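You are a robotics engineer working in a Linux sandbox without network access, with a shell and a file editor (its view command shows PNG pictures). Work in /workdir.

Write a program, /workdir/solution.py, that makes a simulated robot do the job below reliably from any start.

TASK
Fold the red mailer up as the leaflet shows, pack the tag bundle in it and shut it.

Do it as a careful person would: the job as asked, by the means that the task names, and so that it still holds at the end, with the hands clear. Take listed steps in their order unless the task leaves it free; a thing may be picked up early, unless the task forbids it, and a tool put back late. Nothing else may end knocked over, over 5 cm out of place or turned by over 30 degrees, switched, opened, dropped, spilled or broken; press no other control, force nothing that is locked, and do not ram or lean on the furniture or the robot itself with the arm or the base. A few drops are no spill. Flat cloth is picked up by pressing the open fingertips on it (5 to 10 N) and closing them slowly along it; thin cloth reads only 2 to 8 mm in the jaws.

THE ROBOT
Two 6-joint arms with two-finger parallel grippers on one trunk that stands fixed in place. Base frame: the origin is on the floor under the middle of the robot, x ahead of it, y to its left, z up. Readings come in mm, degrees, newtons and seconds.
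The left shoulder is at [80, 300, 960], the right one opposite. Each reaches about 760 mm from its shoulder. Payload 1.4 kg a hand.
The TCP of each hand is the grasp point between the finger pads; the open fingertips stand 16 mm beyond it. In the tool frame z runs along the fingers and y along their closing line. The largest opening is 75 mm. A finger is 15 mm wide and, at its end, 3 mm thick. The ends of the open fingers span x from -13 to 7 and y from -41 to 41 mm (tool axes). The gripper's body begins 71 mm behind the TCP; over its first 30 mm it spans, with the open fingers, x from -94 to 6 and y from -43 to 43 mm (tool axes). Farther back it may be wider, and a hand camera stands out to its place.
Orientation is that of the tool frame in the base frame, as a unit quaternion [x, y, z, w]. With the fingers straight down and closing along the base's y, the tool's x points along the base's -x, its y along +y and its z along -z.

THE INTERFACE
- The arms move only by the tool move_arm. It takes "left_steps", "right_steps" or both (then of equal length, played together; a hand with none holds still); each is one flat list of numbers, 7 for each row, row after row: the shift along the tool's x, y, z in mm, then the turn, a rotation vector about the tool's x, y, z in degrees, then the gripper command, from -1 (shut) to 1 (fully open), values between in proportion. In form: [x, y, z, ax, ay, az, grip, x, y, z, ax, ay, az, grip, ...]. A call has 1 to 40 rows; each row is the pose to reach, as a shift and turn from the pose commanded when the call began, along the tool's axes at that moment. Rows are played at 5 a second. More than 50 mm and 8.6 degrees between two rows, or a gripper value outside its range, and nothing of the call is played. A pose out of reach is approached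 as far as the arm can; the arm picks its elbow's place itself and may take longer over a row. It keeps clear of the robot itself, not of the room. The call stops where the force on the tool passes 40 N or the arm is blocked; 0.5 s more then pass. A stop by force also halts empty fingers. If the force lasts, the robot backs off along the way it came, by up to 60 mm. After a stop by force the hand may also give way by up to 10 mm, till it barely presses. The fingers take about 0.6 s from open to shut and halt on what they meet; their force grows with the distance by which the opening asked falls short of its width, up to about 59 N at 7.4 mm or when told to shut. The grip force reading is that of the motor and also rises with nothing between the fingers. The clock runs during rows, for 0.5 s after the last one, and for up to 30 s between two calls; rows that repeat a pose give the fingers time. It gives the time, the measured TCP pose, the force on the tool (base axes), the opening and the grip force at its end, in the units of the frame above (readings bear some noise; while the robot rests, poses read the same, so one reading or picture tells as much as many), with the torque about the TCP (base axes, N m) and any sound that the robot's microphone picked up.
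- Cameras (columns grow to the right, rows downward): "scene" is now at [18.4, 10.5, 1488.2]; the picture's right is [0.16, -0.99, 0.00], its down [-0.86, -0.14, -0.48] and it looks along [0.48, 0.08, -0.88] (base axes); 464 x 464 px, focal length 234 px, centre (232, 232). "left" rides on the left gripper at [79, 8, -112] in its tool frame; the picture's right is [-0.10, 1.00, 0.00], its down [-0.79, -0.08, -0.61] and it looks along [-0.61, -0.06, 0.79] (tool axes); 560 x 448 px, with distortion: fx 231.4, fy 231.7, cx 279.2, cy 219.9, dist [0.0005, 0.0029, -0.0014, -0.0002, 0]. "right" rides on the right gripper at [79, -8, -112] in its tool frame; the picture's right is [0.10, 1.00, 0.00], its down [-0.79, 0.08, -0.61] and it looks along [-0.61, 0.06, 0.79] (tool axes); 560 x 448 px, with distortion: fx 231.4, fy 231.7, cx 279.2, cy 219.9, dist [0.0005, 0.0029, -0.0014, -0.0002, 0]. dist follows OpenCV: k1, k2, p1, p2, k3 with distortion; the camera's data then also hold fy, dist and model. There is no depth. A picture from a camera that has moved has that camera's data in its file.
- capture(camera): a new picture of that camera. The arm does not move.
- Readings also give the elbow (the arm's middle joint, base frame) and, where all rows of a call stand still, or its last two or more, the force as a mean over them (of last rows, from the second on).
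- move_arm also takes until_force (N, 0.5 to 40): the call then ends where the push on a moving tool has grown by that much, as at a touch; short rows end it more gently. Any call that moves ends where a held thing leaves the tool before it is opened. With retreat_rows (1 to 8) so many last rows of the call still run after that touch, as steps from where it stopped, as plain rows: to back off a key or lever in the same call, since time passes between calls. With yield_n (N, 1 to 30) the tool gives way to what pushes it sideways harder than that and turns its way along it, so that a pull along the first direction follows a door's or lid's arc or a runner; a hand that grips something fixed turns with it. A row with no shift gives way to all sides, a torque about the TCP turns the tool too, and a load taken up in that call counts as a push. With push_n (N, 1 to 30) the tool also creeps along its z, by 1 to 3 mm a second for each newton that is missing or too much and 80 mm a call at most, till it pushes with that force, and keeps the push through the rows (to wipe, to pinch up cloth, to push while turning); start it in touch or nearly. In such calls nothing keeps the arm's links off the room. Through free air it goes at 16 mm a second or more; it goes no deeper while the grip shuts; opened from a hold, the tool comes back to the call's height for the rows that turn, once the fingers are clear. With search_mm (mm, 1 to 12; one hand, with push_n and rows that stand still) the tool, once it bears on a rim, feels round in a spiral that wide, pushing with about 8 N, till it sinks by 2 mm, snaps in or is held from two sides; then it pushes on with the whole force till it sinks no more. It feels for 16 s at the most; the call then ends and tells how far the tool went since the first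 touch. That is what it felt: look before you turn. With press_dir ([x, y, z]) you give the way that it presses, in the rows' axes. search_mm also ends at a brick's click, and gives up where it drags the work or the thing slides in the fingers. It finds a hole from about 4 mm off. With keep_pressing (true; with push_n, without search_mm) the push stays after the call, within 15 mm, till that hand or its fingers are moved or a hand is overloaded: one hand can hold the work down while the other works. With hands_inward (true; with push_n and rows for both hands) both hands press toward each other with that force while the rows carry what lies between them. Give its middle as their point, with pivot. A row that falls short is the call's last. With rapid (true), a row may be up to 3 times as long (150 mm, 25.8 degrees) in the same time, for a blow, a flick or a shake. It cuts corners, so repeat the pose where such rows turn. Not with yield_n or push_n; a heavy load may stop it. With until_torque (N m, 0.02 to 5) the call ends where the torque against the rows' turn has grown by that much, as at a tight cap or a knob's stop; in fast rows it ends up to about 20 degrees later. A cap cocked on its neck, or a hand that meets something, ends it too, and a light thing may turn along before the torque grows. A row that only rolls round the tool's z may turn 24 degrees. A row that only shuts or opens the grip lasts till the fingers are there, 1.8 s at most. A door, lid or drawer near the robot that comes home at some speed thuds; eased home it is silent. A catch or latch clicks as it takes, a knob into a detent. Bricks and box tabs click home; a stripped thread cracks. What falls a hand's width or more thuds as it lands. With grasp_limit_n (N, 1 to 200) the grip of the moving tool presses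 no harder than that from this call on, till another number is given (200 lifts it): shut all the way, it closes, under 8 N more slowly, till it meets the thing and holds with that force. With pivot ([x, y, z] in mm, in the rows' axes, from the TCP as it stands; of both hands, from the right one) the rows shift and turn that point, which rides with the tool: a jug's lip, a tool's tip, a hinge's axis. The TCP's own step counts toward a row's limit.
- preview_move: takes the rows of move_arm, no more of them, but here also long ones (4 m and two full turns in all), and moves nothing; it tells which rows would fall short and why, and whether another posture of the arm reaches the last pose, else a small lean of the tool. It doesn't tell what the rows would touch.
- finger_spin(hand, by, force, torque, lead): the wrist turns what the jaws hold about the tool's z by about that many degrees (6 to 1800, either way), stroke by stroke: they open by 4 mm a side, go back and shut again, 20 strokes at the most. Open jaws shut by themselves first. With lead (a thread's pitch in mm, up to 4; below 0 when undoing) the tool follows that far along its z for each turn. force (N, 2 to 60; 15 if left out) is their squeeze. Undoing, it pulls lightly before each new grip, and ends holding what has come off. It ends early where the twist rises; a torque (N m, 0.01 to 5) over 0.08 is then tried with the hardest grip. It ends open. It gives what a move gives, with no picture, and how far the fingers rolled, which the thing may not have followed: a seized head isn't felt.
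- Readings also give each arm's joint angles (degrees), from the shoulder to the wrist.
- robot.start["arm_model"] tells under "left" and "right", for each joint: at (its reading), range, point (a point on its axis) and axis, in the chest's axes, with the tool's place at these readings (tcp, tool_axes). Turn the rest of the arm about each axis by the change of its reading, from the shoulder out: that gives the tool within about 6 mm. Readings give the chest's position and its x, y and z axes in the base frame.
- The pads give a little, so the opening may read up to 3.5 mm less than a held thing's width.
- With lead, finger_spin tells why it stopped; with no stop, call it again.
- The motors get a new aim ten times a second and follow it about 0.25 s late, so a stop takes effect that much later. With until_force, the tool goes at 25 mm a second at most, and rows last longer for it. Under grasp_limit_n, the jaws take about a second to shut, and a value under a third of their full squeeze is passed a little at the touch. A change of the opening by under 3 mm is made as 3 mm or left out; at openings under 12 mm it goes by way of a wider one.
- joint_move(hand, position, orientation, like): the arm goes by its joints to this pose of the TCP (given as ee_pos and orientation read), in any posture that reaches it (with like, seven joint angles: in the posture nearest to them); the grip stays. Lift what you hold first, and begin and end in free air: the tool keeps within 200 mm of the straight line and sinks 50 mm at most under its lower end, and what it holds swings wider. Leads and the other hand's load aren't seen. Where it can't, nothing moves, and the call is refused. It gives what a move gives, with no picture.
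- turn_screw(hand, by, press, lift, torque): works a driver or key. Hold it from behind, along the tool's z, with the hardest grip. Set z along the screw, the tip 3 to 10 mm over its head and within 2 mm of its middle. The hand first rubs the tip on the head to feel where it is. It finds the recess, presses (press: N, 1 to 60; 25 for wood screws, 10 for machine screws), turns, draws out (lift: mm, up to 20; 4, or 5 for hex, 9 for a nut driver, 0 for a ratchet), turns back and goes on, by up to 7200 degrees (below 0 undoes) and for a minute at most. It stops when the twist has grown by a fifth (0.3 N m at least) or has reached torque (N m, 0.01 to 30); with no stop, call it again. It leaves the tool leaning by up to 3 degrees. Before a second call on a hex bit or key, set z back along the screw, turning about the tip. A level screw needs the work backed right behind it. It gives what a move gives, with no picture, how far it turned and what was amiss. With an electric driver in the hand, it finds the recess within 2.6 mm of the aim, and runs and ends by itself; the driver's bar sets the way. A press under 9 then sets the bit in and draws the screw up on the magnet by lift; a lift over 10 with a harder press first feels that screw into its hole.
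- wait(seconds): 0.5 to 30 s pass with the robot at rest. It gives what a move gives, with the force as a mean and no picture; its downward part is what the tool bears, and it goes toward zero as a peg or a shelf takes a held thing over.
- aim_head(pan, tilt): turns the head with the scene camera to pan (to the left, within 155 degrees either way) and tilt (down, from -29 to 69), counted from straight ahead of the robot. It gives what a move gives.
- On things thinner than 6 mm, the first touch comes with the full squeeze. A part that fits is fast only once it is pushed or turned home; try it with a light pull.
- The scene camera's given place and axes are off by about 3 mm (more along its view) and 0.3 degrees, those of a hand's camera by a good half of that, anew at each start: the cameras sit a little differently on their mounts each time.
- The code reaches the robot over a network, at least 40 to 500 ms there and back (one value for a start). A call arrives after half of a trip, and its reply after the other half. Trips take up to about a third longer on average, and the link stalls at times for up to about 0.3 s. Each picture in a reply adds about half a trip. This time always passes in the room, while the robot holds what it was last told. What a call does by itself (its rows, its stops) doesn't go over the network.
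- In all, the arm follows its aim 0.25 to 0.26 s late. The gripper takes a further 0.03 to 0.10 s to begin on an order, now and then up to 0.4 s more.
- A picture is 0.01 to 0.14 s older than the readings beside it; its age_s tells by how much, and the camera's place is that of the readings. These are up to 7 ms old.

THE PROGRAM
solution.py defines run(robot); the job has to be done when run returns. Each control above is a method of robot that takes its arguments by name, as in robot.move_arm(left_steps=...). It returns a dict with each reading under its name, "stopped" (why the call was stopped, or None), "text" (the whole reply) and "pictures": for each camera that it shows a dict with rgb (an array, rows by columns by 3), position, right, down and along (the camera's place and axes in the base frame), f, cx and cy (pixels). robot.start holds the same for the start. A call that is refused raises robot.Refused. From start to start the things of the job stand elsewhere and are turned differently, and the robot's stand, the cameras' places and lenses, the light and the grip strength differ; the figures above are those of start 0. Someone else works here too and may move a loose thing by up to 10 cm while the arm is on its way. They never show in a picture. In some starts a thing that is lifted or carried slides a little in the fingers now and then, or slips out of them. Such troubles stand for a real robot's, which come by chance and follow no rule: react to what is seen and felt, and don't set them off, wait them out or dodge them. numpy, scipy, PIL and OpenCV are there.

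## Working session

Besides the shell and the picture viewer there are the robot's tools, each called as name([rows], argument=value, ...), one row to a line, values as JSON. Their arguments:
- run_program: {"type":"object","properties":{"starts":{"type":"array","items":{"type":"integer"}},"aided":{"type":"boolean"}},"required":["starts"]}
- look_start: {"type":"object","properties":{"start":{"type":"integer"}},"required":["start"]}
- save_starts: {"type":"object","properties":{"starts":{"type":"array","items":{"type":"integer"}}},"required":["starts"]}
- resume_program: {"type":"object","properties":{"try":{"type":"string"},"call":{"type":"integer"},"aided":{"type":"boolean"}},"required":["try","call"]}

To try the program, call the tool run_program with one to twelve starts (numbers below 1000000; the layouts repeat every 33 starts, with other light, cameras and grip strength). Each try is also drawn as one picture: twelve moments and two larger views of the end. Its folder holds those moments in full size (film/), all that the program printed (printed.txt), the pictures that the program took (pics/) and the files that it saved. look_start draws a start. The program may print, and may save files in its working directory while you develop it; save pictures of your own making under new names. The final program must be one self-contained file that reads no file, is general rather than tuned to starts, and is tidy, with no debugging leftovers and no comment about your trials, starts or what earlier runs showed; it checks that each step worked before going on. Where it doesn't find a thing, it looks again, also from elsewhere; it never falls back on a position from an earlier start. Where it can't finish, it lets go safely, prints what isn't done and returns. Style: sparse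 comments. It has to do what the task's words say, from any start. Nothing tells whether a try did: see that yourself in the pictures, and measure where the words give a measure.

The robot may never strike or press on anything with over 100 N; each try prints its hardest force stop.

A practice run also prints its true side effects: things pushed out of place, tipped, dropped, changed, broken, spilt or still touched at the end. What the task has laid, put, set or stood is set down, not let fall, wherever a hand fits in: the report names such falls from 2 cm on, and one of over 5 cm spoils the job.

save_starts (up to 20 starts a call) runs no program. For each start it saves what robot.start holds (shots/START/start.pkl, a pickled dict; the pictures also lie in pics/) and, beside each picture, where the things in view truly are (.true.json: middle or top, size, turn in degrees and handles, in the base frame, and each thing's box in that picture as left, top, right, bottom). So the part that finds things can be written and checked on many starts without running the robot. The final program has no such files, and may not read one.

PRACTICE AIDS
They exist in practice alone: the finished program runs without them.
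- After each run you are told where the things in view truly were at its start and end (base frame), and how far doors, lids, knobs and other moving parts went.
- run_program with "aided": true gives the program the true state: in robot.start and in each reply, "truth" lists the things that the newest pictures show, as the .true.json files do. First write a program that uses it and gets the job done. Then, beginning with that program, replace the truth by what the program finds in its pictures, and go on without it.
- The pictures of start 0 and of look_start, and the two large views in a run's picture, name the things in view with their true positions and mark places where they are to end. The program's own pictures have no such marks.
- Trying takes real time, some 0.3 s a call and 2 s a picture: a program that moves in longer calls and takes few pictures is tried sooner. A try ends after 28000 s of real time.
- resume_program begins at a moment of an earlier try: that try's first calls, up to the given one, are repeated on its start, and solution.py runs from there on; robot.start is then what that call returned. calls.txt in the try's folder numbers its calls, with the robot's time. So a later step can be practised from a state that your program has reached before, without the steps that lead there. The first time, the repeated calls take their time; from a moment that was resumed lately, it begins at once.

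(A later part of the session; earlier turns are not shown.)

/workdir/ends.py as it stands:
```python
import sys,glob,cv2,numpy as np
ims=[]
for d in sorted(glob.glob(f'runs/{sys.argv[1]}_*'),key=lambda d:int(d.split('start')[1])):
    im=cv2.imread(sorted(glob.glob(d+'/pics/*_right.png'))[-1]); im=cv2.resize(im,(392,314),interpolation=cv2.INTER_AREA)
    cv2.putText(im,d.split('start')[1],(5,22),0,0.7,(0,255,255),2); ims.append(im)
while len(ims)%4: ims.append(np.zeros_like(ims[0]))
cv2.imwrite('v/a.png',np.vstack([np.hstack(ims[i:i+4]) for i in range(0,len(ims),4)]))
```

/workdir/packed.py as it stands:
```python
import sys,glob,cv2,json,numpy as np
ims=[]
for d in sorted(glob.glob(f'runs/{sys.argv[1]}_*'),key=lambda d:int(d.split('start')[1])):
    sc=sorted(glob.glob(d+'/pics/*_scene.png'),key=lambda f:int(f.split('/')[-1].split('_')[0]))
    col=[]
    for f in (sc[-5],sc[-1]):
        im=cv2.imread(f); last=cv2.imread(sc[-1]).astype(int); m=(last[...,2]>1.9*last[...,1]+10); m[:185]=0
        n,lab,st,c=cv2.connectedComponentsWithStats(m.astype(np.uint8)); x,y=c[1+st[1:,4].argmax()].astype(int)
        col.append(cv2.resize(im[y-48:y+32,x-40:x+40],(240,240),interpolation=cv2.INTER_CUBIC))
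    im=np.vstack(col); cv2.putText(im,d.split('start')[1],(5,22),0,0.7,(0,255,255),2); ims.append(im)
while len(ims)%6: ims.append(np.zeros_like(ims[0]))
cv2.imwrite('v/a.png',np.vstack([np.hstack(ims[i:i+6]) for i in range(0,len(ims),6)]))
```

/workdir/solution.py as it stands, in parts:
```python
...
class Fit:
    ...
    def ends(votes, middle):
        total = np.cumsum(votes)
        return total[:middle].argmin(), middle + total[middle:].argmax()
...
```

View /workdir/v/a.png

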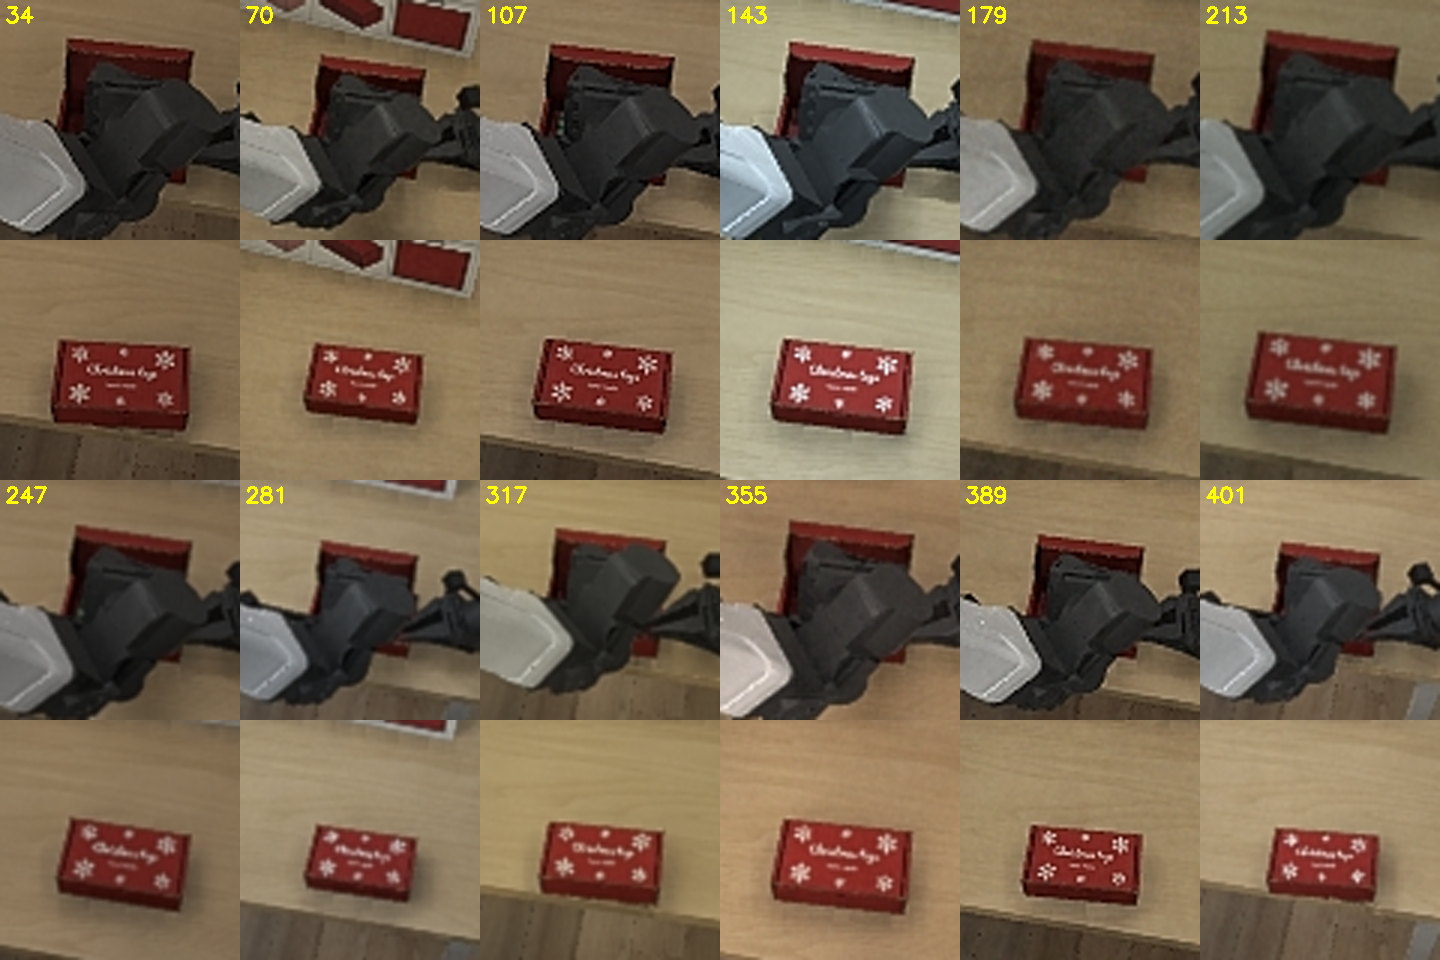

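```bash
cd /workdir; sed -i 's/(sc\[-5\],sc\[-1\])/(sc[-8],)/' packed.py; python3 packed.py 116; cp v/a.png v/b.png; python3 sheet.py 116_start213 026_scene 028_right 038_scene -c 3 -s 0.9
```

```text
(no output)
```

View /workdir/v/b.png

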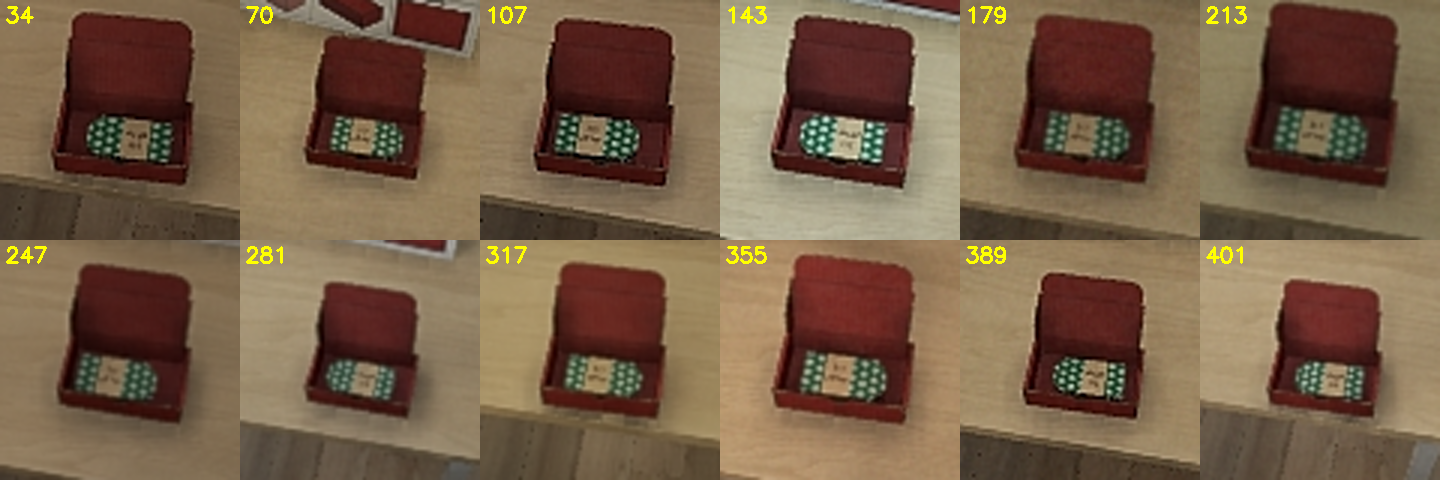

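View /workdir/v/a.png

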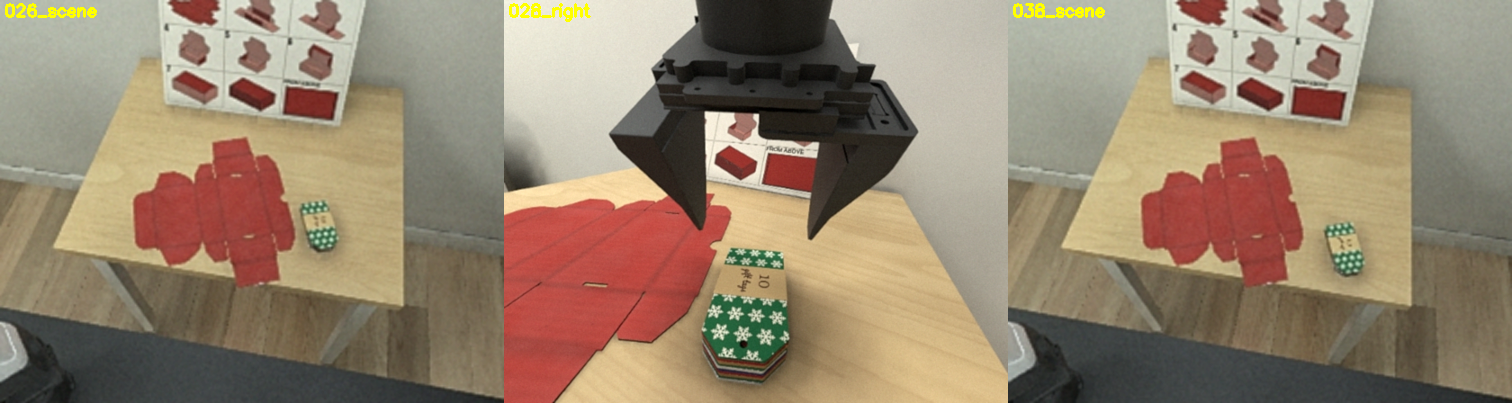

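```bash
cd /workdir; cmp solution.py v/final_116.py && echo same
```

```text
same
```

run_program(starts=[429,464,498,534,568,603,637,672,706,744,778,813])

```text
start 429: the program ran to its end; ended at 869 s after 422 calls; force stops 0; side effects: none; picture: runs/117_start429/film.png
truly, at the start (base frame, mm): red mailer middle [353.0, 194.0, 741.0], turned -73.0 degrees; tag bundle middle [480.0, -62.0, 751.0], turned -123.0 degrees; red mailer inside top [357.0, 195.0, 742.0], turned -73.0 degrees; red mailer left front ear middle [260.0, 268.0, 741.0], turned to -0.0 degrees (shut 90.0, open 0.0); red mailer left outer wall middle [323.0, 294.0, 741.0], turned to -0.0 degrees (shut 90.0, open 0.0); red mailer left wall top middle [316.0, 319.0, 741.0], turned to -0.0 degrees (shut 90.0, open 0.0); red mailer left inner wall middle [308.0, 343.0, 741.0], turned to 0.0 degrees (shut 90.0, open 0.0); red mailer front wall middle [287.0, 174.0, 741.0], turned to 0.0 degrees (shut 90.0, open 0.0); red mailer left back ear middle [390.0, 307.0, 741.0], turned to 0.0 degrees (shut 90.0, open 0.0); red mailer back wall middle [420.0, 214.0, 741.0], turned to -0.0 degrees (shut 90.0, open 0.0); red mailer left lid wing middle [461.0, 320.0, 741.0], turned to 0.0 degrees (shut 90.0, open 0.0); red mailer right front ear middle [317.0, 81.0, 741.0], turned to -0.0 degrees (shut 90.0, open 0.0); red mailer lid middle [485.0, 234.0, 741.0], turned to -0.0 degrees (shut 90.0, open 0.0); red mailer right outer wall middle [383.0, 94.0, 741.0], turned to -0.0 degrees (shut 90.0, open 0.0); red mailer right back ear middle [446.0, 120.0, 741.0], turned to 0.0 degrees (shut 90.0, open 0.0); red mailer right wall top middle [391.0, 69.0, 741.0], turned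 to -0.0 degrees (shut 90.0, open 0.0)
truly, at the end (base frame, mm): red mailer inside top [400.0, 71.0, 742.0], turned -90.0 degrees; red mailer left wall top middle [396.0, 150.0, 788.0], turned to 92.7 degrees (shut 90.0, open 0.0); red mailer left outer wall middle [396.0, 152.0, 765.0], turned to 89.4 degrees (shut 90.0, open 0.0); red mailer left inner wall middle [396.0, 147.0, 765.0], turned to 86.4 degrees (shut 90.0, open 0.0); red mailer left lid wing middle [396.0, 144.0, 769.0], turned to 89.0 degrees (shut 90.0, open 0.0)
truly, parts that move: red mailer left front ear turns from 90 (shut) to 0 (open) degrees: -0 at the start, -1.4 to 95.7 on the way, 89.4 at the end; red mailer left outer wall turns from 90 (shut) to 0 (open) degrees: -0 at the start, -0.1 to 90.6 on the way, 89.4 at the end; red mailer left wall top turns from 90 (shut) to 0 (open) degrees: -0 at the start, -0 to 103.1 on the way, 92.7 at the end; red mailer left inner wall turns from 90 (shut) to 0 (open) degrees: 0 at the start, 0 to 111.2 on the way, 86.4 at the end; red mailer front wall turns from 90 (shut) to 0 (open) degrees: 0 at the start, 0 to 89.5 on the way, 89.3 at the end; red mailer left back ear turns from 90 (shut) to 0 (open) degrees: 0 at the start, -2.4 to 93.2 on the way, 89.4 at the end; red mailer back wall turns from 90 (shut) to 0 (open) degrees: -0 at the start, -0 to 139.2 on the way, 91.2 at the end; red mailer left lid wing turns from 90 (shut) to 0 (open) degrees: 0 at the start, -0.1 to 157.9 on the way, 89 at the end
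The mailer is packed and shut.

start 464: the program ran to its end; ended at 710 s after 376 calls; force stops 0; side effects: none; picture: runs/117_start464/film.png
truly, at the start (base frame, mm): red mailer middle [465.0, 103.0, 741.0], turned 27.0 degrees; tag bundle middle [714.0, -44.0, 751.0], turned 168.0 degrees; red mailer inside top [463.0, 106.0, 742.0], turned 27.0 degrees; red mailer left front ear middle [409.0, -2.0, 741.0], turned to -0.0 degrees (shut 90.0, open 0.0); red mailer left inner wall middle [327.0, 32.0, 741.0], turned to -0.0 degrees (shut 90.0, open 0.0); red mailer left wall top middle [349.0, 44.0, 741.0], turned to -0.0 degrees (shut 90.0, open 0.0); red mailer left lid wing middle [322.0, 186.0, 741.0], turned to 0.0 degrees (shut 90.0, open 0.0); red mailer left back ear middle [347.0, 119.0, 741.0], turned to 0.0 degrees (shut 90.0, open 0.0); red mailer left outer wall middle [372.0, 55.0, 741.0], turned to -0.0 degrees (shut 90.0, open 0.0); red mailer lid middle [402.0, 226.0, 741.0], turned to -0.0 degrees (shut 90.0, open 0.0); red mailer back wall middle [433.0, 165.0, 741.0], turned to -0.0 degrees (shut 90.0, open 0.0); red mailer tuck flap middle [373.0, 284.0, 741.0], turned to -0.0 degrees (shut 90.0, open 0.0); red mailer front wall middle [497.0, 41.0, 741.0], turned to 0.0 degrees (shut 90.0, open 0.0); red mailer right lid wing middle [481.0, 268.0, 741.0], turned to 0.0 degrees (shut 90.0, open 0.0); red mailer right back ear middle [521.0, 208.0, 741.0], turned to 0.0 degrees (shut 90.0, open 0.0); red mailer right outer wall middle [558.0, 150.0, 741.0], turned to -0.0 degrees (shut 90.0, open 0.0)
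truly, at the end (base frame, mm): red mailer inside top [405.0, 100.0, 742.0], turned -87.0 degrees; red mailer left wall top middle [397.0, 178.0, 788.0], turned to 92.6 degrees (shut 90.0, open 0.0); red mailer left outer wall middle [397.0, 181.0, 765.0], turned to 89.4 degrees (shut 90.0, open 0.0); red mailer left inner wall middle [397.0, 175.0, 765.0], turned to 86.6 degrees (shut 90.0, open 0.0); red mailer left lid wing middle [396.0, 172.0, 769.0], turned to 89.7 degrees (shut 90.0, open 0.0)
truly, parts that move: red mailer left front ear turns from 90 (shut) to 0 (open) degrees: -0 at the start, -1.3 to 95 on the way, 89.4 at the end; red mailer left inner wall turns from 90 (shut) to 0 (open) degrees: -0 at the start, -0.5 to 111.1 on the way, 86.6 at the end; red mailer left wall top turns from 90 (shut) to 0 (open) degrees: -0 at the start, -0 to 102.9 on the way, 92.6 at the end; red mailer left lid wing turns from 90 (shut) to 0 (open) degrees: 0 at the start, 0 to 158 on the way, 89.7 at the end; red mailer left back ear turns from 90 (shut) to 0 (open) degrees: 0 at the start, -3.3 to 91.9 on the way, 89.4 at the end; red mailer left outer wall turns from 90 (shut) to 0 (open) degrees: -0 at the start, -0.8 to 90.5 on the way, 89.4 at the end; red mailer lid turns from 90 (shut) to 0 (open) degrees: -0 at the start, -44.2 to 91.3 on the way, 91.3 at the end; red mailer back wall turns from 90 (shut) to 0 (open) degrees: -0 at the start, -0.1 to 139.8 on the way, 91.3 at the end
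The mailer is packed and shut.

start 498: the program ran to its end; ended at 799 s after 375 calls; force stops 0; side effects: none; picture: runs/117_start498/film.png
truly, at the start (base frame, mm): red mailer middle [401.0, 114.0, 741.0], turned -94.0 degrees; tag bundle middle [529.0, -128.0, 751.0], turned 156.0 degrees; red mailer inside top [405.0, 114.0, 742.0], turned -94.0 degrees; red mailer left front ear middle [341.0, 217.0, 741.0], turned to -0.0 degrees (shut 90.0, open 0.0); red mailer front wall middle [332.0, 119.0, 741.0], turned to 0.0 degrees (shut 90.0, open 0.0); red mailer left outer wall middle [409.0, 218.0, 741.0], turned to -0.0 degrees (shut 90.0, open 0.0); red mailer left wall top middle [411.0, 244.0, 741.0], turned to -0.0 degrees (shut 90.0, open 0.0); red mailer left inner wall middle [413.0, 269.0, 741.0], turned to 0.0 degrees (shut 90.0, open 0.0); red mailer left back ear middle [476.0, 207.0, 741.0], turned to 0.0 degrees (shut 90.0, open 0.0); red mailer back wall middle [470.0, 109.0, 741.0], turned to -0.0 degrees (shut 90.0, open 0.0); red mailer right front ear middle [326.0, 22.0, 741.0], turned to -0.0 degrees (shut 90.0, open 0.0); red mailer right outer wall middle [393.0, 10.0, 741.0], turned to -0.0 degrees (shut 90.0, open 0.0); red mailer left lid wing middle [547.0, 193.0, 741.0], turned to 0.0 degrees (shut 90.0, open 0.0); red mailer right wall top middle [391.0, -16.0, 741.0], turned to -0.0 degrees (shut 90.0, open 0.0); red mailer right back ear middle [461.0, 12.0, 741.0], turned to 0.0 degrees (shut 90.0, open 0.0); red mailer lid middle [539.0, 104.0, 741.0], turned to -0.0 degrees (shut 90.0, open 0.0)
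truly, at the end (base frame, mm): red mailer inside top [404.0, 75.0, 742.0], turned -88.0 degrees; red mailer left wall top middle [398.0, 154.0, 788.0], turned to 93.1 degrees (shut 90.0, open 0.0); red mailer left outer wall middle [398.0, 156.0, 765.0], turned to 89.4 degrees (shut 90.0, open 0.0); red mailer left inner wall middle [398.0, 151.0, 765.0], turned to 86.0 degrees (shut 90.0, open 0.0); red mailer left lid wing middle [397.0, 147.0, 769.0], turned to 91.7 degrees (shut 90.0, open 0.0)
truly, parts that move: red mailer left front ear turns from 90 (shut) to 0 (open) degrees: -0 at the start, -0.5 to 94.4 on the way, 89.4 at the end; red mailer front wall turns from 90 (shut) to 0 (open) degrees: 0 at the start, 0 to 92.1 on the way, 89 at the end; red mailer left outer wall turns from 90 (shut) to 0 (open) degrees: -0 at the start, -0.1 to 90.6 on the way, 89.4 at the end; red mailer left wall top turns from 90 (shut) to 0 (open) degrees: -0 at the start, -0 to 102.9 on the way, 93.1 at the end; red mailer left inner wall turns from 90 (shut) to 0 (open) degrees: 0 at the start, 0 to 110.9 on the way, 86 at the end; red mailer left back ear turns from 90 (shut) to 0 (open) degrees: 0 at the start, -4.6 to 91.6 on the way, 89.4 at the end; red mailer back wall turns from 90 (shut) to 0 (open) degrees: -0 at the start, -0 to 140.9 on the way, 91.5 at the end; red mailer right front ear turns from 90 (shut) to 0 (open) degrees: -0 at the start, -0.6 to 91.8 on the way, 90.2 at the end
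The mailer is packed and shut.

start 534: the program ran to its end; ended at 752 s after 402 calls; force stops 0; side effects: none; picture: runs/117_start534/film.png
truly, at the start (base frame, mm): red mailer middle [513.0, 269.0, 741.0], turned 49.0 degrees; tag bundle middle [513.0, 0.0, 751.0], turned -33.0 degrees; red mailer inside top [510.0, 271.0, 742.0], turned 49.0 degrees; red mailer left lid wing middle [349.0, 294.0, 741.0], turned to 0.0 degrees (shut 90.0, open 0.0); red mailer left back ear middle [397.0, 240.0, 741.0], turned to 0.0 degrees (shut 90.0, open 0.0); red mailer lid middle [410.0, 360.0, 741.0], turned to -0.0 degrees (shut 90.0, open 0.0); red mailer tuck flap middle [361.0, 403.0, 741.0], turned to -0.0 degrees (shut 90.0, open 0.0); red mailer left inner wall middle [410.0, 152.0, 741.0], turned to 0.0 degrees (shut 90.0, open 0.0); red mailer left wall top middle [427.0, 171.0, 741.0], turned to -0.0 degrees (shut 90.0, open 0.0); red mailer left outer wall middle [444.0, 191.0, 741.0], turned to -0.0 degrees (shut 90.0, open 0.0); red mailer back wall middle [461.0, 315.0, 741.0], turned to -0.0 degrees (shut 90.0, open 0.0); red mailer left front ear middle [499.0, 151.0, 741.0], turned to -0.0 degrees (shut 90.0, open 0.0); red mailer right lid wing middle [468.0, 428.0, 741.0], turned to 0.0 degrees (shut 90.0, open 0.0); red mailer front wall middle [565.0, 223.0, 741.0], turned to 0.0 degrees (shut 90.0, open 0.0); red mailer right outer wall middle [582.0, 347.0, 741.0], turned to -0.0 degrees (shut 90.0, open 0.0); red mailer right wall top middle [599.0, 367.0, 741.0], turned to -0.0 degrees (shut 90.0, open 0.0)
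truly, at the end (base frame, mm): red mailer inside top [400.0, 75.0, 742.0], turned -87.0 degrees; red mailer left wall top middle [391.0, 153.0, 788.0], turned to 93.4 degrees (shut 90.0, open 0.0); red mailer left outer wall middle [391.0, 156.0, 765.0], turned to 89.4 degrees (shut 90.0, open 0.0); red mailer left lid wing middle [391.0, 147.0, 769.0], turned to 88.7 degrees (shut 90.0, open 0.0); red mailer left inner wall middle [391.0, 150.0, 765.0], turned to 85.8 degrees (shut 90.0, open 0.0)
truly, parts that move: red mailer left lid wing turns from 90 (shut) to 0 (open) degrees: 0 at the start, -0.2 to 157.4 on the way, 88.7 at the end; red mailer left back ear turns from 90 (shut) to 0 (open) degrees: 0 at the start, -2.5 to 90.5 on the way, 89.4 at the end; red mailer lid turns from 90 (shut) to 0 (open) degrees: -0 at the start, -43.5 to 91.4 on the way, 91.4 at the end; red mailer tuck flap turns from 90 (shut) to 0 (open) degrees: -0 at the start, -0 to 128.7 on the way, 88 at the end; red mailer left inner wall turns from 90 (shut) to 0 (open) degrees: 0 at the start, 0 to 109.4 on the way, 85.8 at the end; red mailer left wall top turns from 90 (shut) to 0 (open) degrees: -0 at the start, -0 to 103.4 on the way, 93.4 at the end; red mailer left outer wall turns from 90 (shut) to 0 (open) degrees: -0 at the start, -0.1 to 90.6 on the way, 89.4 at the end; red mailer back wall turns from 90 (shut) to 0 (open) degrees: -0 at the start, -0.1 to 139.3 on the way, 91.2 at the end
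The mailer is packed and shut.

start 568: the program ran to its end; ended at 825 s after 398 calls; force stops 0; side effects: none; picture: runs/117_start568/film.png
truly, at the start (base frame, mm): red mailer middle [412.0, -82.0, 741.0], turned -98.0 degrees; tag bundle middle [615.0, -256.0, 751.0], turned 4.0 degrees; red mailer inside top [416.0, -83.0, 742.0], turned -98.0 degrees; red mailer left front ear middle [359.0, 24.0, 741.0], turned to -0.0 degrees (shut 90.0, open 0.0); red mailer front wall middle [344.0, -72.0, 741.0], turned to 0.0 degrees (shut 90.0, open 0.0); red mailer left outer wall middle [427.0, 21.0, 741.0], turned to -0.0 degrees (shut 90.0, open 0.0); red mailer left wall top middle [431.0, 47.0, 741.0], turned to -0.0 degrees (shut 90.0, open 0.0); red mailer left inner wall middle [434.0, 72.0, 741.0], turned to 0.0 degrees (shut 90.0, open 0.0); red mailer right inner wall middle [391.0, -236.0, 741.0], turned to 0.0 degrees (shut 90.0, open 0.0); red mailer right front ear middle [332.0, -169.0, 741.0], turned to -0.0 degrees (shut 90.0, open 0.0); red mailer right wall top middle [394.0, -211.0, 741.0], turned to -0.0 degrees (shut 90.0, open 0.0); red mailer left back ear middle [493.0, 5.0, 741.0], turned to 0.0 degrees (shut 90.0, open 0.0); red mailer right outer wall middle [398.0, -186.0, 741.0], turned to -0.0 degrees (shut 90.0, open 0.0); red mailer back wall middle [481.0, -92.0, 741.0], turned to -0.0 degrees (shut 90.0, open 0.0); red mailer right back ear middle [466.0, -188.0, 741.0], turned to 0.0 degrees (shut 90.0, open 0.0); red mailer left lid wing middle [563.0, -13.0, 741.0], turned to 0.0 degrees (shut 90.0, open 0.0)
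truly, at the end (base frame, mm): red mailer inside top [414.0, 80.0, 742.0], turned -82.0 degrees; red mailer left wall top middle [399.0, 158.0, 788.0], turned to 92.3 degrees (shut 90.0, open 0.0); red mailer left outer wall middle [399.0, 160.0, 765.0], turned to 89.4 degrees (shut 90.0, open 0.0); red mailer left inner wall middle [400.0, 155.0, 765.0], turned to 86.8 degrees (shut 90.0, open 0.0); red mailer left lid wing middle [400.0, 151.0, 769.0], turned to 92.4 degrees (shut 90.0, open 0.0)
truly, parts that move: red mailer left front ear turns from 90 (shut) to 0 (open) degrees: -0 at the start, -1.2 to 95.8 on the way, 89.4 at the end; red mailer front wall turns from 90 (shut) to 0 (open) degrees: 0 at the start, 0 to 90.4 on the way, 89.1 at the end; red mailer left outer wall turns from 90 (shut) to 0 (open) degrees: -0 at the start, -0.2 to 90.6 on the way, 89.4 at the end; red mailer left wall top turns from 90 (shut) to 0 (open) degrees: -0 at the start, -0 to 102.8 on the way, 92.3 at the end; red mailer left inner wall turns from 90 (shut) to 0 (open) degrees: 0 at the start, 0 to 113.2 on the way, 86.8 at the end; red mailer right inner wall turns from 90 (shut) to 0 (open) degrees: 0 at the start, 0 to 110.2 on the way, 86.5 at the end; red mailer right front ear turns from 90 (shut) to 0 (open) degrees: -0 at the start, -1.2 to 90.5 on the way, 90.1 at the end; red mailer right wall top turns from 90 (shut) to 0 (open) degrees: -0 at the start, -0 to 102.8 on the way, 92.6 at the end
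The mailer is packed and shut.

start 603: the program ran to its end; ended at 746 s after 403 calls; force stops 0; side effects: none; picture: runs/117_start603/film.png
truly, at the start (base frame, mm): red mailer middle [395.0, 89.0, 741.0], turned -124.0 degrees; tag bundle middle [511.0, -142.0, 751.0], turned -107.0 degrees; red mailer inside top [398.0, 86.0, 742.0], turned -124.0 degrees; red mailer front wall middle [338.0, 127.0, 741.0], turned to 0.0 degrees (shut 90.0, open 0.0); red mailer right front ear middle [284.0, 46.0, 741.0], turned to -0.0 degrees (shut 90.0, open 0.0); red mailer left front ear middle [394.0, 208.0, 741.0], turned to -0.0 degrees (shut 90.0, open 0.0); red mailer right outer wall middle [336.0, 2.0, 741.0], turned to -0.0 degrees (shut 90.0, open 0.0); red mailer right wall top middle [322.0, -19.0, 741.0], turned to -0.0 degrees (shut 90.0, open 0.0); red mailer left outer wall middle [454.0, 175.0, 741.0], turned to -0.0 degrees (shut 90.0, open 0.0); red mailer right inner wall middle [308.0, -40.0, 741.0], turned to 0.0 degrees (shut 90.0, open 0.0); red mailer back wall middle [453.0, 50.0, 741.0], turned to -0.0 degrees (shut 90.0, open 0.0); red mailer left wall top middle [468.0, 196.0, 741.0], turned to -0.0 degrees (shut 90.0, open 0.0); red mailer right back ear middle [396.0, -30.0, 741.0], turned to 0.0 degrees (shut 90.0, open 0.0); red mailer left inner wall middle [482.0, 217.0, 741.0], turned to 0.0 degrees (shut 90.0, open 0.0); red mailer left back ear middle [506.0, 131.0, 741.0], turned to 0.0 degrees (shut 90.0, open 0.0); red mailer lid middle [509.0, 11.0, 741.0], turned to -0.0 degrees (shut 90.0, open 0.0)
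truly, at the end (base frame, mm): red mailer inside top [406.0, 69.0, 742.0], turned -88.0 degrees; red mailer left wall top middle [400.0, 148.0, 788.0], turned to 92.1 degrees (shut 90.0, open 0.0); red mailer left outer wall middle [400.0, 150.0, 765.0], turned to 89.4 degrees (shut 90.0, open 0.0)
truly, parts that move: red mailer front wall turns from 90 (shut) to 0 (open) degrees: 0 at the start, 0 to 92.5 on the way, 89.4 at the end; red mailer right front ear turns from 90 (shut) to 0 (open) degrees: -0 at the start, -1.2 to 90.2 on the way, 89.9 at the end; red mailer left front ear turns from 90 (shut) to 0 (open) degrees: -0 at the start, -1.2 to 99.6 on the way, 89.4 at the end; red mailer right outer wall turns from 90 (shut) to 0 (open) degrees: -0 at the start, -3.7 to 90.6 on the way, 89.4 at the end; red mailer right wall top turns from 90 (shut) to 0 (open) degrees: -0 at the start, -0 to 103.5 on the way, 92.8 at the end; red mailer left outer wall turns from 90 (shut) to 0 (open) degrees: -0 at the start, -0.1 to 90.6 on the way, 89.4 at the end; red mailer right inner wall turns from 90 (shut) to 0 (open) degrees: 0 at the start, 0 to 112.1 on the way, 86.3 at the end; red mailer back wall turns from 90 (shut) to 0 (open) degrees: -0 at the start, -0 to 140.2 on the way, 91.1 at the end
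The mailer is packed and shut.

start 637: the program ran to its end; ended at 798 s after 403 calls; force stops 0; side effects: none; picture: runs/117_start637/film.png
truly, at the start (base frame, mm): red mailer middle [424.0, 51.0, 741.0], turned -104.0 degrees; tag bundle middle [559.0, -182.0, 751.0], turned 149.0 degrees; red mailer inside top [427.0, 50.0, 742.0], turned -104.0 degrees; red mailer front wall middle [356.0, 68.0, 741.0], turned to 0.0 degrees (shut 90.0, open 0.0); red mailer left front ear middle [381.0, 163.0, 741.0], turned to -0.0 degrees (shut 90.0, open 0.0); red mailer right front ear middle [334.0, -27.0, 741.0], turned to -0.0 degrees (shut 90.0, open 0.0); red mailer left outer wall middle [449.0, 153.0, 741.0], turned to -0.0 degrees (shut 90.0, open 0.0); red mailer left wall top middle [455.0, 178.0, 741.0], turned to -0.0 degrees (shut 90.0, open 0.0); red mailer left inner wall middle [461.0, 202.0, 741.0], turned to 0.0 degrees (shut 90.0, open 0.0); red mailer right outer wall middle [398.0, -50.0, 741.0], turned to -0.0 degrees (shut 90.0, open 0.0); red mailer back wall middle [491.0, 35.0, 741.0], turned to -0.0 degrees (shut 90.0, open 0.0); red mailer left back ear middle [513.0, 130.0, 741.0], turned to 0.0 degrees (shut 90.0, open 0.0); red mailer right wall top middle [392.0, -75.0, 741.0], turned to -0.0 degrees (shut 90.0, open 0.0); red mailer right inner wall middle [386.0, -99.0, 741.0], turned to 0.0 degrees (shut 90.0, open 0.0); red mailer right back ear middle [466.0, -60.0, 741.0], turned to 0.0 degrees (shut 90.0, open 0.0); red mailer lid middle [557.0, 18.0, 741.0], turned to -0.0 degrees (shut 90.0, open 0.0)
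truly, at the end (base frame, mm): red mailer inside top [407.0, 76.0, 742.0], turned -89.0 degrees; red mailer left wall top middle [401.0, 154.0, 788.0], turned to 91.9 degrees (shut 90.0, open 0.0); red mailer left outer wall middle [401.0, 156.0, 765.0], turned to 89.4 degrees (shut 90.0, open 0.0); red mailer left lid wing middle [401.0, 147.0, 769.0], turned to 93.1 degrees (shut 90.0, open 0.0)
truly, parts that move: red mailer front wall turns from 90 (shut) to 0 (open) degrees: 0 at the start, 0 to 90.6 on the way, 89.1 at the end; red mailer left front ear turns from 90 (shut) to 0 (open) degrees: -0 at the start, -1.1 to 94.8 on the way, 89.4 at the end; red mailer right front ear turns from 90 (shut) to 0 (open) degrees: -0 at the start, -1.1 to 90.1 on the way, 90 at the end; red mailer left outer wall turns from 90 (shut) to 0 (open) degrees: -0 at the start, -0.1 to 90.6 on the way, 89.4 at the end; red mailer left wall top turns from 90 (shut) to 0 (open) degrees: -0 at the start, -0 to 102.9 on the way, 91.9 at the end; red mailer left inner wall turns from 90 (shut) to 0 (open) degrees: 0 at the start, 0 to 112.7 on the way, 87.2 at the end; red mailer right outer wall turns from 90 (shut) to 0 (open) degrees: -0 at the start, -3.1 to 90.6 on the way, 89.4 at the end; red mailer back wall turns from 90 (shut) to 0 (open) degrees: -0 at the start, -0 to 140.3 on the way, 91.5 at the end
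The mailer is packed and shut.

start 672: the program ran to its end; ended at 740 s after 432 calls; force stops 0; side effects: none; picture: runs/117_start672/film.png
truly, at the start (base frame, mm): red mailer middle [384.0, 73.0, 741.0], turned -112.0 degrees; tag bundle middle [504.0, -100.0, 753.0], turned 5.0 degrees; red mailer inside top [387.0, 71.0, 742.0], turned -112.0 degrees; red mailer left front ear middle [358.0, 189.0, 741.0], turned to 0.0 degrees (shut 90.0, open 0.0); red mailer left wall top middle [432.0, 193.0, 741.0], turned to -0.0 degrees (shut 90.0, open 0.0); red mailer left outer wall middle [423.0, 169.0, 741.0], turned to -0.0 degrees (shut 90.0, open 0.0); red mailer left inner wall middle [442.0, 217.0, 741.0], turned to 0.0 degrees (shut 90.0, open 0.0); red mailer front wall middle [320.0, 98.0, 741.0], turned to 0.0 degrees (shut 90.0, open 0.0); red mailer left back ear middle [483.0, 138.0, 741.0], turned to 0.0 degrees (shut 90.0, open 0.0); red mailer back wall middle [448.0, 47.0, 741.0], turned to -0.0 degrees (shut 90.0, open 0.0); red mailer left lid wing middle [546.0, 103.0, 741.0], turned to 0.0 degrees (shut 90.0, open 0.0); red mailer right front ear middle [284.0, 7.0, 741.0], turned to -0.0 degrees (shut 90.0, open 0.0); red mailer right outer wall middle [345.0, -24.0, 741.0], turned to -0.0 degrees (shut 90.0, open 0.0); red mailer lid middle [512.0, 21.0, 741.0], turned to -0.0 degrees (shut 90.0, open 0.0); red mailer right back ear middle [410.0, -43.0, 741.0], turned to -0.0 degrees (shut 90.0, open 0.0); red mailer right wall top middle [335.0, -48.0, 741.0], turned to -0.0 degrees (shut 90.0, open 0.0)
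truly, at the end (base frame, mm): red mailer inside top [401.0, 83.0, 742.0], turned -87.0 degrees; red mailer left wall top middle [393.0, 161.0, 788.0], turned to 92.6 degrees (shut 90.0, open 0.0); red mailer left outer wall middle [393.0, 163.0, 765.0], turned to 89.4 degrees (shut 90.0, open 0.0); red mailer left inner wall middle [393.0, 158.0, 765.0], turned to 86.5 degrees (shut 90.0, open 0.0); red mailer left lid wing middle [393.0, 154.0, 769.0], turned to 91.2 degrees (shut 90.0, open 0.0)
truly, parts that move: red mailer left front ear turns from 90 (shut) to 0 (open) degrees: 0 at the start, -1.1 to 96 on the way, 89.4 at the end; red mailer left wall top turns from 90 (shut) to 0 (open) degrees: -0 at the start, -0 to 102.9 on the way, 92.6 at the end; red mailer left outer wall turns from 90 (shut) to 0 (open) degrees: -0 at the start, -0 to 90.6 on the way, 89.4 at the end; red mailer left inner wall turns from 90 (shut) to 0 (open) degrees: 0 at the start, 0 to 112.4 on the way, 86.5 at the end; red mailer front wall turns from 90 (shut) to 0 (open) degrees: 0 at the start, 0 to 89.5 on the way, 89.1 at the end; red mailer left back ear turns from 90 (shut) to 0 (open) degrees: 0 at the start, -5.6 to 94.1 on the way, 89.4 at the end; red mailer back wall turns from 90 (shut) to 0 (open) degrees: -0 at the start, -0 to 141.3 on the way, 91.4 at the end; red mailer left lid wing turns from 90 (shut) to 0 (open) degrees: 0 at the start, -0.3 to 158.2 on the way, 91.2 at the end
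The mailer is packed and shut.

start 706: the program ran to its end; ended at 727 s after 386 calls; force stops 0; side effects: none; picture: runs/117_start706/film.png
truly, at the start (base frame, mm): red mailer middle [482.0, 44.0, 741.0], turned -93.0 degrees; tag bundle middle [500.0, -129.0, 753.0], turned -62.0 degrees; red mailer inside top [486.0, 44.0, 742.0], turned -93.0 degrees; red mailer left front ear middle [419.0, 145.0, 741.0], turned to -0.0 degrees (shut 90.0, open 0.0); red mailer front wall middle [413.0, 48.0, 741.0], turned to -0.0 degrees (shut 90.0, open 0.0); red mailer left outer wall middle [487.0, 149.0, 741.0], turned to -0.0 degrees (shut 90.0, open 0.0); red mailer left wall top middle [488.0, 174.0, 741.0], turned to -0.0 degrees (shut 90.0, open 0.0); red mailer left inner wall middle [490.0, 200.0, 741.0], turned to -0.0 degrees (shut 90.0, open 0.0); red mailer right front ear middle [409.0, -50.0, 741.0], turned to -0.0 degrees (shut 90.0, open 0.0); red mailer left back ear middle [554.0, 139.0, 741.0], turned to 0.0 degrees (shut 90.0, open 0.0); red mailer back wall middle [551.0, 41.0, 741.0], turned to 0.0 degrees (shut 90.0, open 0.0); red mailer right outer wall middle [477.0, -60.0, 741.0], turned to -0.0 degrees (shut 90.0, open 0.0); red mailer right wall top middle [475.0, -86.0, 741.0], turned to -0.0 degrees (shut 90.0, open 0.0); red mailer right inner wall middle [474.0, -111.0, 741.0], turned to 0.0 degrees (shut 90.0, open 0.0); red mailer right back ear middle [545.0, -57.0, 741.0], turned to 0.0 degrees (shut 90.0, open 0.0); red mailer left lid wing middle [626.0, 126.0, 741.0], turned to 0.0 degrees (shut 90.0, open 0.0)
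truly, at the end (base frame, mm): red mailer inside top [404.0, 76.0, 742.0], turned -87.0 degrees; red mailer left wall top middle [395.0, 154.0, 788.0], turned to 92.3 degrees (shut 90.0, open 0.0); red mailer left outer wall middle [395.0, 157.0, 765.0], turned to 89.4 degrees (shut 90.0, open 0.0); red mailer left inner wall middle [395.0, 152.0, 765.0], turned to 86.8 degrees (shut 90.0, open 0.0); red mailer left lid wing middle [395.0, 148.0, 769.0], turned to 91.4 degrees (shut 90.0, open 0.0)
truly, parts that move: red mailer left front ear turns from 90 (shut) to 0 (open) degrees: -0 at the start, -0.9 to 96.3 on the way, 89.4 at the end; red mailer front wall turns from 90 (shut) to 0 (open) degrees: -0 at the start, -0 to 89.5 on the way, 89 at the end; red mailer left outer wall turns from 90 (shut) to 0 (open) degrees: -0 at the start, -0.2 to 90.6 on the way, 89.4 at the end; red mailer left wall top turns from 90 (shut) to 0 (open) degrees: -0 at the start, -0 to 103 on the way, 92.3 at the end; red mailer left inner wall turns from 90 (shut) to 0 (open) degrees: -0 at the start, -0 to 113.5 on the way, 86.8 at the end; red mailer right front ear turns from 90 (shut) to 0 (open) degrees: -0 at the start, -0.9 to 91.3 on the way, 90.2 at the end; red mailer left back ear turns from 90 (shut) to 0 (open) degrees: 0 at the start, -2 to 90.2 on the way, 89.4 at the end; red mailer back wall turns from 90 (shut) to 0 (open) degrees: 0 at the start, 0 to 138.9 on the way, 91.5 at the end
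The mailer is packed and shut.

start 744: the program ran to its end; ended at 711 s after 376 calls; force stops 0; side effects: none; picture: runs/117_start744/film.png
truly, at the start (base frame, mm): red mailer middle [477.0, 133.0, 741.0], turned -86.0 degrees; tag bundle middle [647.0, -98.0, 751.0], turned 128.0 degrees; red mailer inside top [481.0, 133.0, 742.0], turned -86.0 degrees; red mailer front wall middle [409.0, 128.0, 741.0], turned to 0.0 degrees (shut 90.0, open 0.0); red mailer left front ear middle [403.0, 226.0, 741.0], turned to -0.0 degrees (shut 90.0, open 0.0); red mailer right front ear middle [416.0, 31.0, 741.0], turned to -0.0 degrees (shut 90.0, open 0.0); red mailer left outer wall middle [471.0, 237.0, 741.0], turned to -0.0 degrees (shut 90.0, open 0.0); red mailer left wall top middle [469.0, 263.0, 741.0], turned to -0.0 degrees (shut 90.0, open 0.0); red mailer right inner wall middle [488.0, -22.0, 741.0], turned to 0.0 degrees (shut 90.0, open 0.0); red mailer left inner wall middle [467.0, 288.0, 741.0], turned to 0.0 degrees (shut 90.0, open 0.0); red mailer right wall top middle [486.0, 3.0, 741.0], turned to -0.0 degrees (shut 90.0, open 0.0); red mailer right outer wall middle [484.0, 28.0, 741.0], turned to -0.0 degrees (shut 90.0, open 0.0); red mailer back wall middle [547.0, 137.0, 741.0], turned to -0.0 degrees (shut 90.0, open 0.0); red mailer left back ear middle [539.0, 235.0, 741.0], turned to 0.0 degrees (shut 90.0, open 0.0); red mailer right back ear middle [552.0, 40.0, 741.0], turned to 0.0 degrees (shut 90.0, open 0.0); red mailer lid middle [615.0, 142.0, 741.0], turned to -0.0 degrees (shut 90.0, open 0.0)
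truly, at the end (base frame, mm): red mailer inside top [424.0, 77.0, 742.0], turned -80.0 degrees; red mailer left wall top middle [407.0, 154.0, 788.0], turned to 92.4 degrees (shut 90.0, open 0.0); red mailer left outer wall middle [406.0, 156.0, 765.0], turned to 89.4 degrees (shut 90.0, open 0.0); red mailer left inner wall middle [407.0, 151.0, 765.0], turned to 86.7 degrees (shut 90.0, open 0.0); red mailer left lid wing middle [407.0, 148.0, 769.0], turned to 90.1 degrees (shut 90.0, open 0.0)
truly, parts that move: red mailer front wall turns from 90 (shut) to 0 (open) degrees: 0 at the start, 0 to 92 on the way, 89.1 at the end; red mailer left front ear turns from 90 (shut) to 0 (open) degrees: -0 at the start, -1 to 96.1 on the way, 89.4 at the end; red mailer right front ear turns from 90 (shut) to 0 (open) degrees: -0 at the start, -1 to 92.1 on the way, 90.1 at the end; red mailer left outer wall turns from 90 (shut) to 0 (open) degrees: -0 at the start, -0.2 to 90.6 on the way, 89.4 at the end; red mailer left wall top turns from 90 (shut) to 0 (open) degrees: -0 at the start, -0 to 102.7 on the way, 92.4 at the end; red mailer right inner wall turns from 90 (shut) to 0 (open) degrees: 0 at the start, 0 to 112.5 on the way, 87 at the end; red mailer left inner wall turns from 90 (shut) to 0 (open) degrees: 0 at the start, 0 to 111.1 on the way, 86.7 at the end; red mailer right wall top turns from 90 (shut) to 0 (open) degrees: -0 at the start, -0.4 to 99.6 on the way, 92.1 at the end
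The mailer is packed and shut.

start 778: the program ran to its end; ended at 955 s after 420 calls; force stops 0; side effects: none; picture: runs/117_start778/film.png
truly, at the start (base frame, mm): red mailer middle [458.0, 193.0, 741.0], turned -116.0 degrees; tag bundle middle [717.0, -10.0, 751.0], turned 155.0 degrees; red mailer inside top [462.0, 192.0, 742.0], turned -116.0 degrees; red mailer left front ear middle [439.0, 311.0, 741.0], turned to -0.0 degrees (shut 90.0, open 0.0); red mailer front wall middle [396.0, 223.0, 741.0], turned to 0.0 degrees (shut 90.0, open 0.0); red mailer left outer wall middle [503.0, 287.0, 741.0], turned to -0.0 degrees (shut 90.0, open 0.0); red mailer left wall top middle [514.0, 311.0, 741.0], turned to -0.0 degrees (shut 90.0, open 0.0); red mailer right front ear middle [355.0, 134.0, 741.0], turned to -0.0 degrees (shut 90.0, open 0.0); red mailer left inner wall middle [525.0, 333.0, 741.0], turned to 0.0 degrees (shut 90.0, open 0.0); red mailer right outer wall middle [413.0, 99.0, 741.0], turned to -0.0 degrees (shut 90.0, open 0.0); red mailer left back ear middle [561.0, 252.0, 741.0], turned to 0.0 degrees (shut 90.0, open 0.0); red mailer back wall middle [521.0, 163.0, 741.0], turned to -0.0 degrees (shut 90.0, open 0.0); red mailer right wall top middle [402.0, 76.0, 741.0], turned to -0.0 degrees (shut 90.0, open 0.0); red mailer right inner wall middle [391.0, 53.0, 741.0], turned to 0.0 degrees (shut 90.0, open 0.0); red mailer right back ear middle [477.0, 76.0, 741.0], turned to 0.0 degrees (shut 90.0, open 0.0); red mailer left lid wing middle [622.0, 214.0, 741.0], turned to 0.0 degrees (shut 90.0, open 0.0)
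truly, at the end (base frame, mm): red mailer inside top [397.0, 102.0, 742.0], turned -87.0 degrees; red mailer left wall top middle [389.0, 180.0, 788.0], turned to 94.0 degrees (shut 90.0, open 0.0); red mailer left outer wall middle [389.0, 183.0, 765.0], turned to 89.4 degrees (shut 90.0, open 0.0); red mailer left inner wall middle [390.0, 177.0, 765.0], turned to 85.1 degrees (shut 90.0, open 0.0); red mailer left lid wing middle [389.0, 173.0, 769.0], turned to 93.4 degrees (shut 90.0, open 0.0)
truly, parts that move: red mailer left front ear turns from 90 (shut) to 0 (open) degrees: -0 at the start, -1.2 to 97 on the way, 89.4 at the end; red mailer front wall turns from 90 (shut) to 0 (open) degrees: 0 at the start, 0 to 89.6 on the way, 89 at the end; red mailer left outer wall turns from 90 (shut) to 0 (open) degrees: -0 at the start, -0.8 to 90.6 on the way, 89.4 at the end; red mailer left wall top turns from 90 (shut) to 0 (open) degrees: -0 at the start, -0 to 103 on the way, 94 at the end; red mailer right front ear turns from 90 (shut) to 0 (open) degrees: -0 at the start, -1.2 to 90.2 on the way, 90 at the end; red mailer left inner wall turns from 90 (shut) to 0 (open) degrees: 0 at the start, 0 to 106.3 on the way, 85.1 at the end; red mailer right outer wall turns from 90 (shut) to 0 (open) degrees: -0 at the start, -5.2 to 90.6 on the way, 89.4 at the end; red mailer left back ear turns from 90 (shut) to 0 (open) degrees: 0 at the start, -1.9 to 93.1 on the way, 89.4 at the end
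The mailer is packed and shut.

start 813: the program ran to its end; ended at 816 s after 418 calls; force stops 0; side effects: none; picture: runs/117_start813/film.png
truly, at the start (base frame, mm): red mailer middle [466.0, 245.0, 741.0], turned -125.0 degrees; tag bundle middle [604.0, -105.0, 751.0], turned -56.0 degrees; red mailer inside top [469.0, 243.0, 742.0], turned -125.0 degrees; red mailer right front ear middle [354.0, 203.0, 741.0], turned to -0.0 degrees (shut 90.0, open 0.0); red mailer front wall middle [409.0, 284.0, 741.0], turned to 0.0 degrees (shut 90.0, open 0.0); red mailer right outer wall middle [406.0, 159.0, 741.0], turned to -0.0 degrees (shut 90.0, open 0.0); red mailer right wall top middle [392.0, 138.0, 741.0], turned to -0.0 degrees (shut 90.0, open 0.0); red mailer right inner wall middle [377.0, 117.0, 741.0], turned to 0.0 degrees (shut 90.0, open 0.0); red mailer left front ear middle [465.0, 364.0, 741.0], turned to -0.0 degrees (shut 90.0, open 0.0); red mailer right back ear middle [466.0, 126.0, 741.0], turned to 0.0 degrees (shut 90.0, open 0.0); red mailer left outer wall middle [525.0, 331.0, 741.0], turned to -0.0 degrees (shut 90.0, open 0.0); red mailer back wall middle [523.0, 205.0, 741.0], turned to -0.0 degrees (shut 90.0, open 0.0); red mailer left wall top middle [539.0, 352.0, 741.0], turned to -0.0 degrees (shut 90.0, open 0.0); red mailer left inner wall middle [554.0, 373.0, 741.0], turned to 0.0 degrees (shut 90.0, open 0.0); red mailer left back ear middle [577.0, 287.0, 741.0], turned to 0.0 degrees (shut 90.0, open 0.0); red mailer right lid wing middle [530.0, 92.0, 741.0], turned to 0.0 degrees (shut 90.0, open 0.0)
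truly, at the end (base frame, mm): red mailer inside top [410.0, 72.0, 742.0], turned -89.0 degrees; red mailer left wall top middle [405.0, 151.0, 788.0], turned to 93.0 degrees (shut 90.0, open 0.0); red mailer left outer wall middle [405.0, 153.0, 765.0], turned to 89.4 degrees (shut 90.0, open 0.0); red mailer left inner wall middle [405.0, 148.0, 765.0], turned to 86.1 degrees (shut 90.0, open 0.0); red mailer left lid wing middle [404.0, 143.0, 769.0], turned to 95.0 degrees (shut 90.0, open 0.0)
truly, parts that move: red mailer right front ear turns from 90 (shut) to 0 (open) degrees: -0 at the start, -0.9 to 91.3 on the way, 90.1 at the end; red mailer front wall turns from 90 (shut) to 0 (open) degrees: 0 at the start, 0 to 89.5 on the way, 89.2 at the end; red mailer right outer wall turns from 90 (shut) to 0 (open) degrees: -0 at the start, -2.1 to 90.6 on the way, 89.4 at the end; red mailer right wall top turns from 90 (shut) to 0 (open) degrees: -0 at the start, -0 to 99.2 on the way, 92.7 at the end; red mailer right inner wall turns from 90 (shut) to 0 (open) degrees: 0 at the start, 0 to 112.4 on the way, 86.4 at the end; red mailer left front ear turns from 90 (shut) to 0 (open) degrees: -0 at the start, -0.9 to 97 on the way, 89.4 at the end; red mailer right back ear turns from 90 (shut) to 0 (open) degrees: 0 at the start, -4.2 to 90.2 on the way, 89.8 at the end; red mailer left outer wall turns from 90 (shut) to 0 (open) degrees: -0 at the start, -0.1 to 90.6 on the way, 89.4 at the end
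Trouble: the tag bundle isn't in the fingers
The mailer is packed and shut.
```

```bash
cd /workdir
sed -i 's/(sc\[-8\],)/(sc[-8],sc[-1])/; s/(240,240)/(200,200)/' packed.py; python3 packed.py 117; cp v/a.png v/b.png; ls runs/117_start813/pics/*.png | head -26 | xargs -n1 basename | tr '\n' ' '; grep -n aim_head runs/117_start813/calls.txt
```

```text
000_left.png 000_right.png 000_scene.png 003_scene.png 004_scene.png 007_left.png 009_left.png 012_left.png 016_right.png 019_right.png 021_right.png 024_scene.png 025_scene.png 029_scene.png 030_left.png 031_right.png 036_scene.png 037_left.png 038_right.png 041_scene.png 042_left.png 043_right.png 048_scene.png 049_left.png 050_right.png 053_scene.png 2:2 3.4 s aim_head
```

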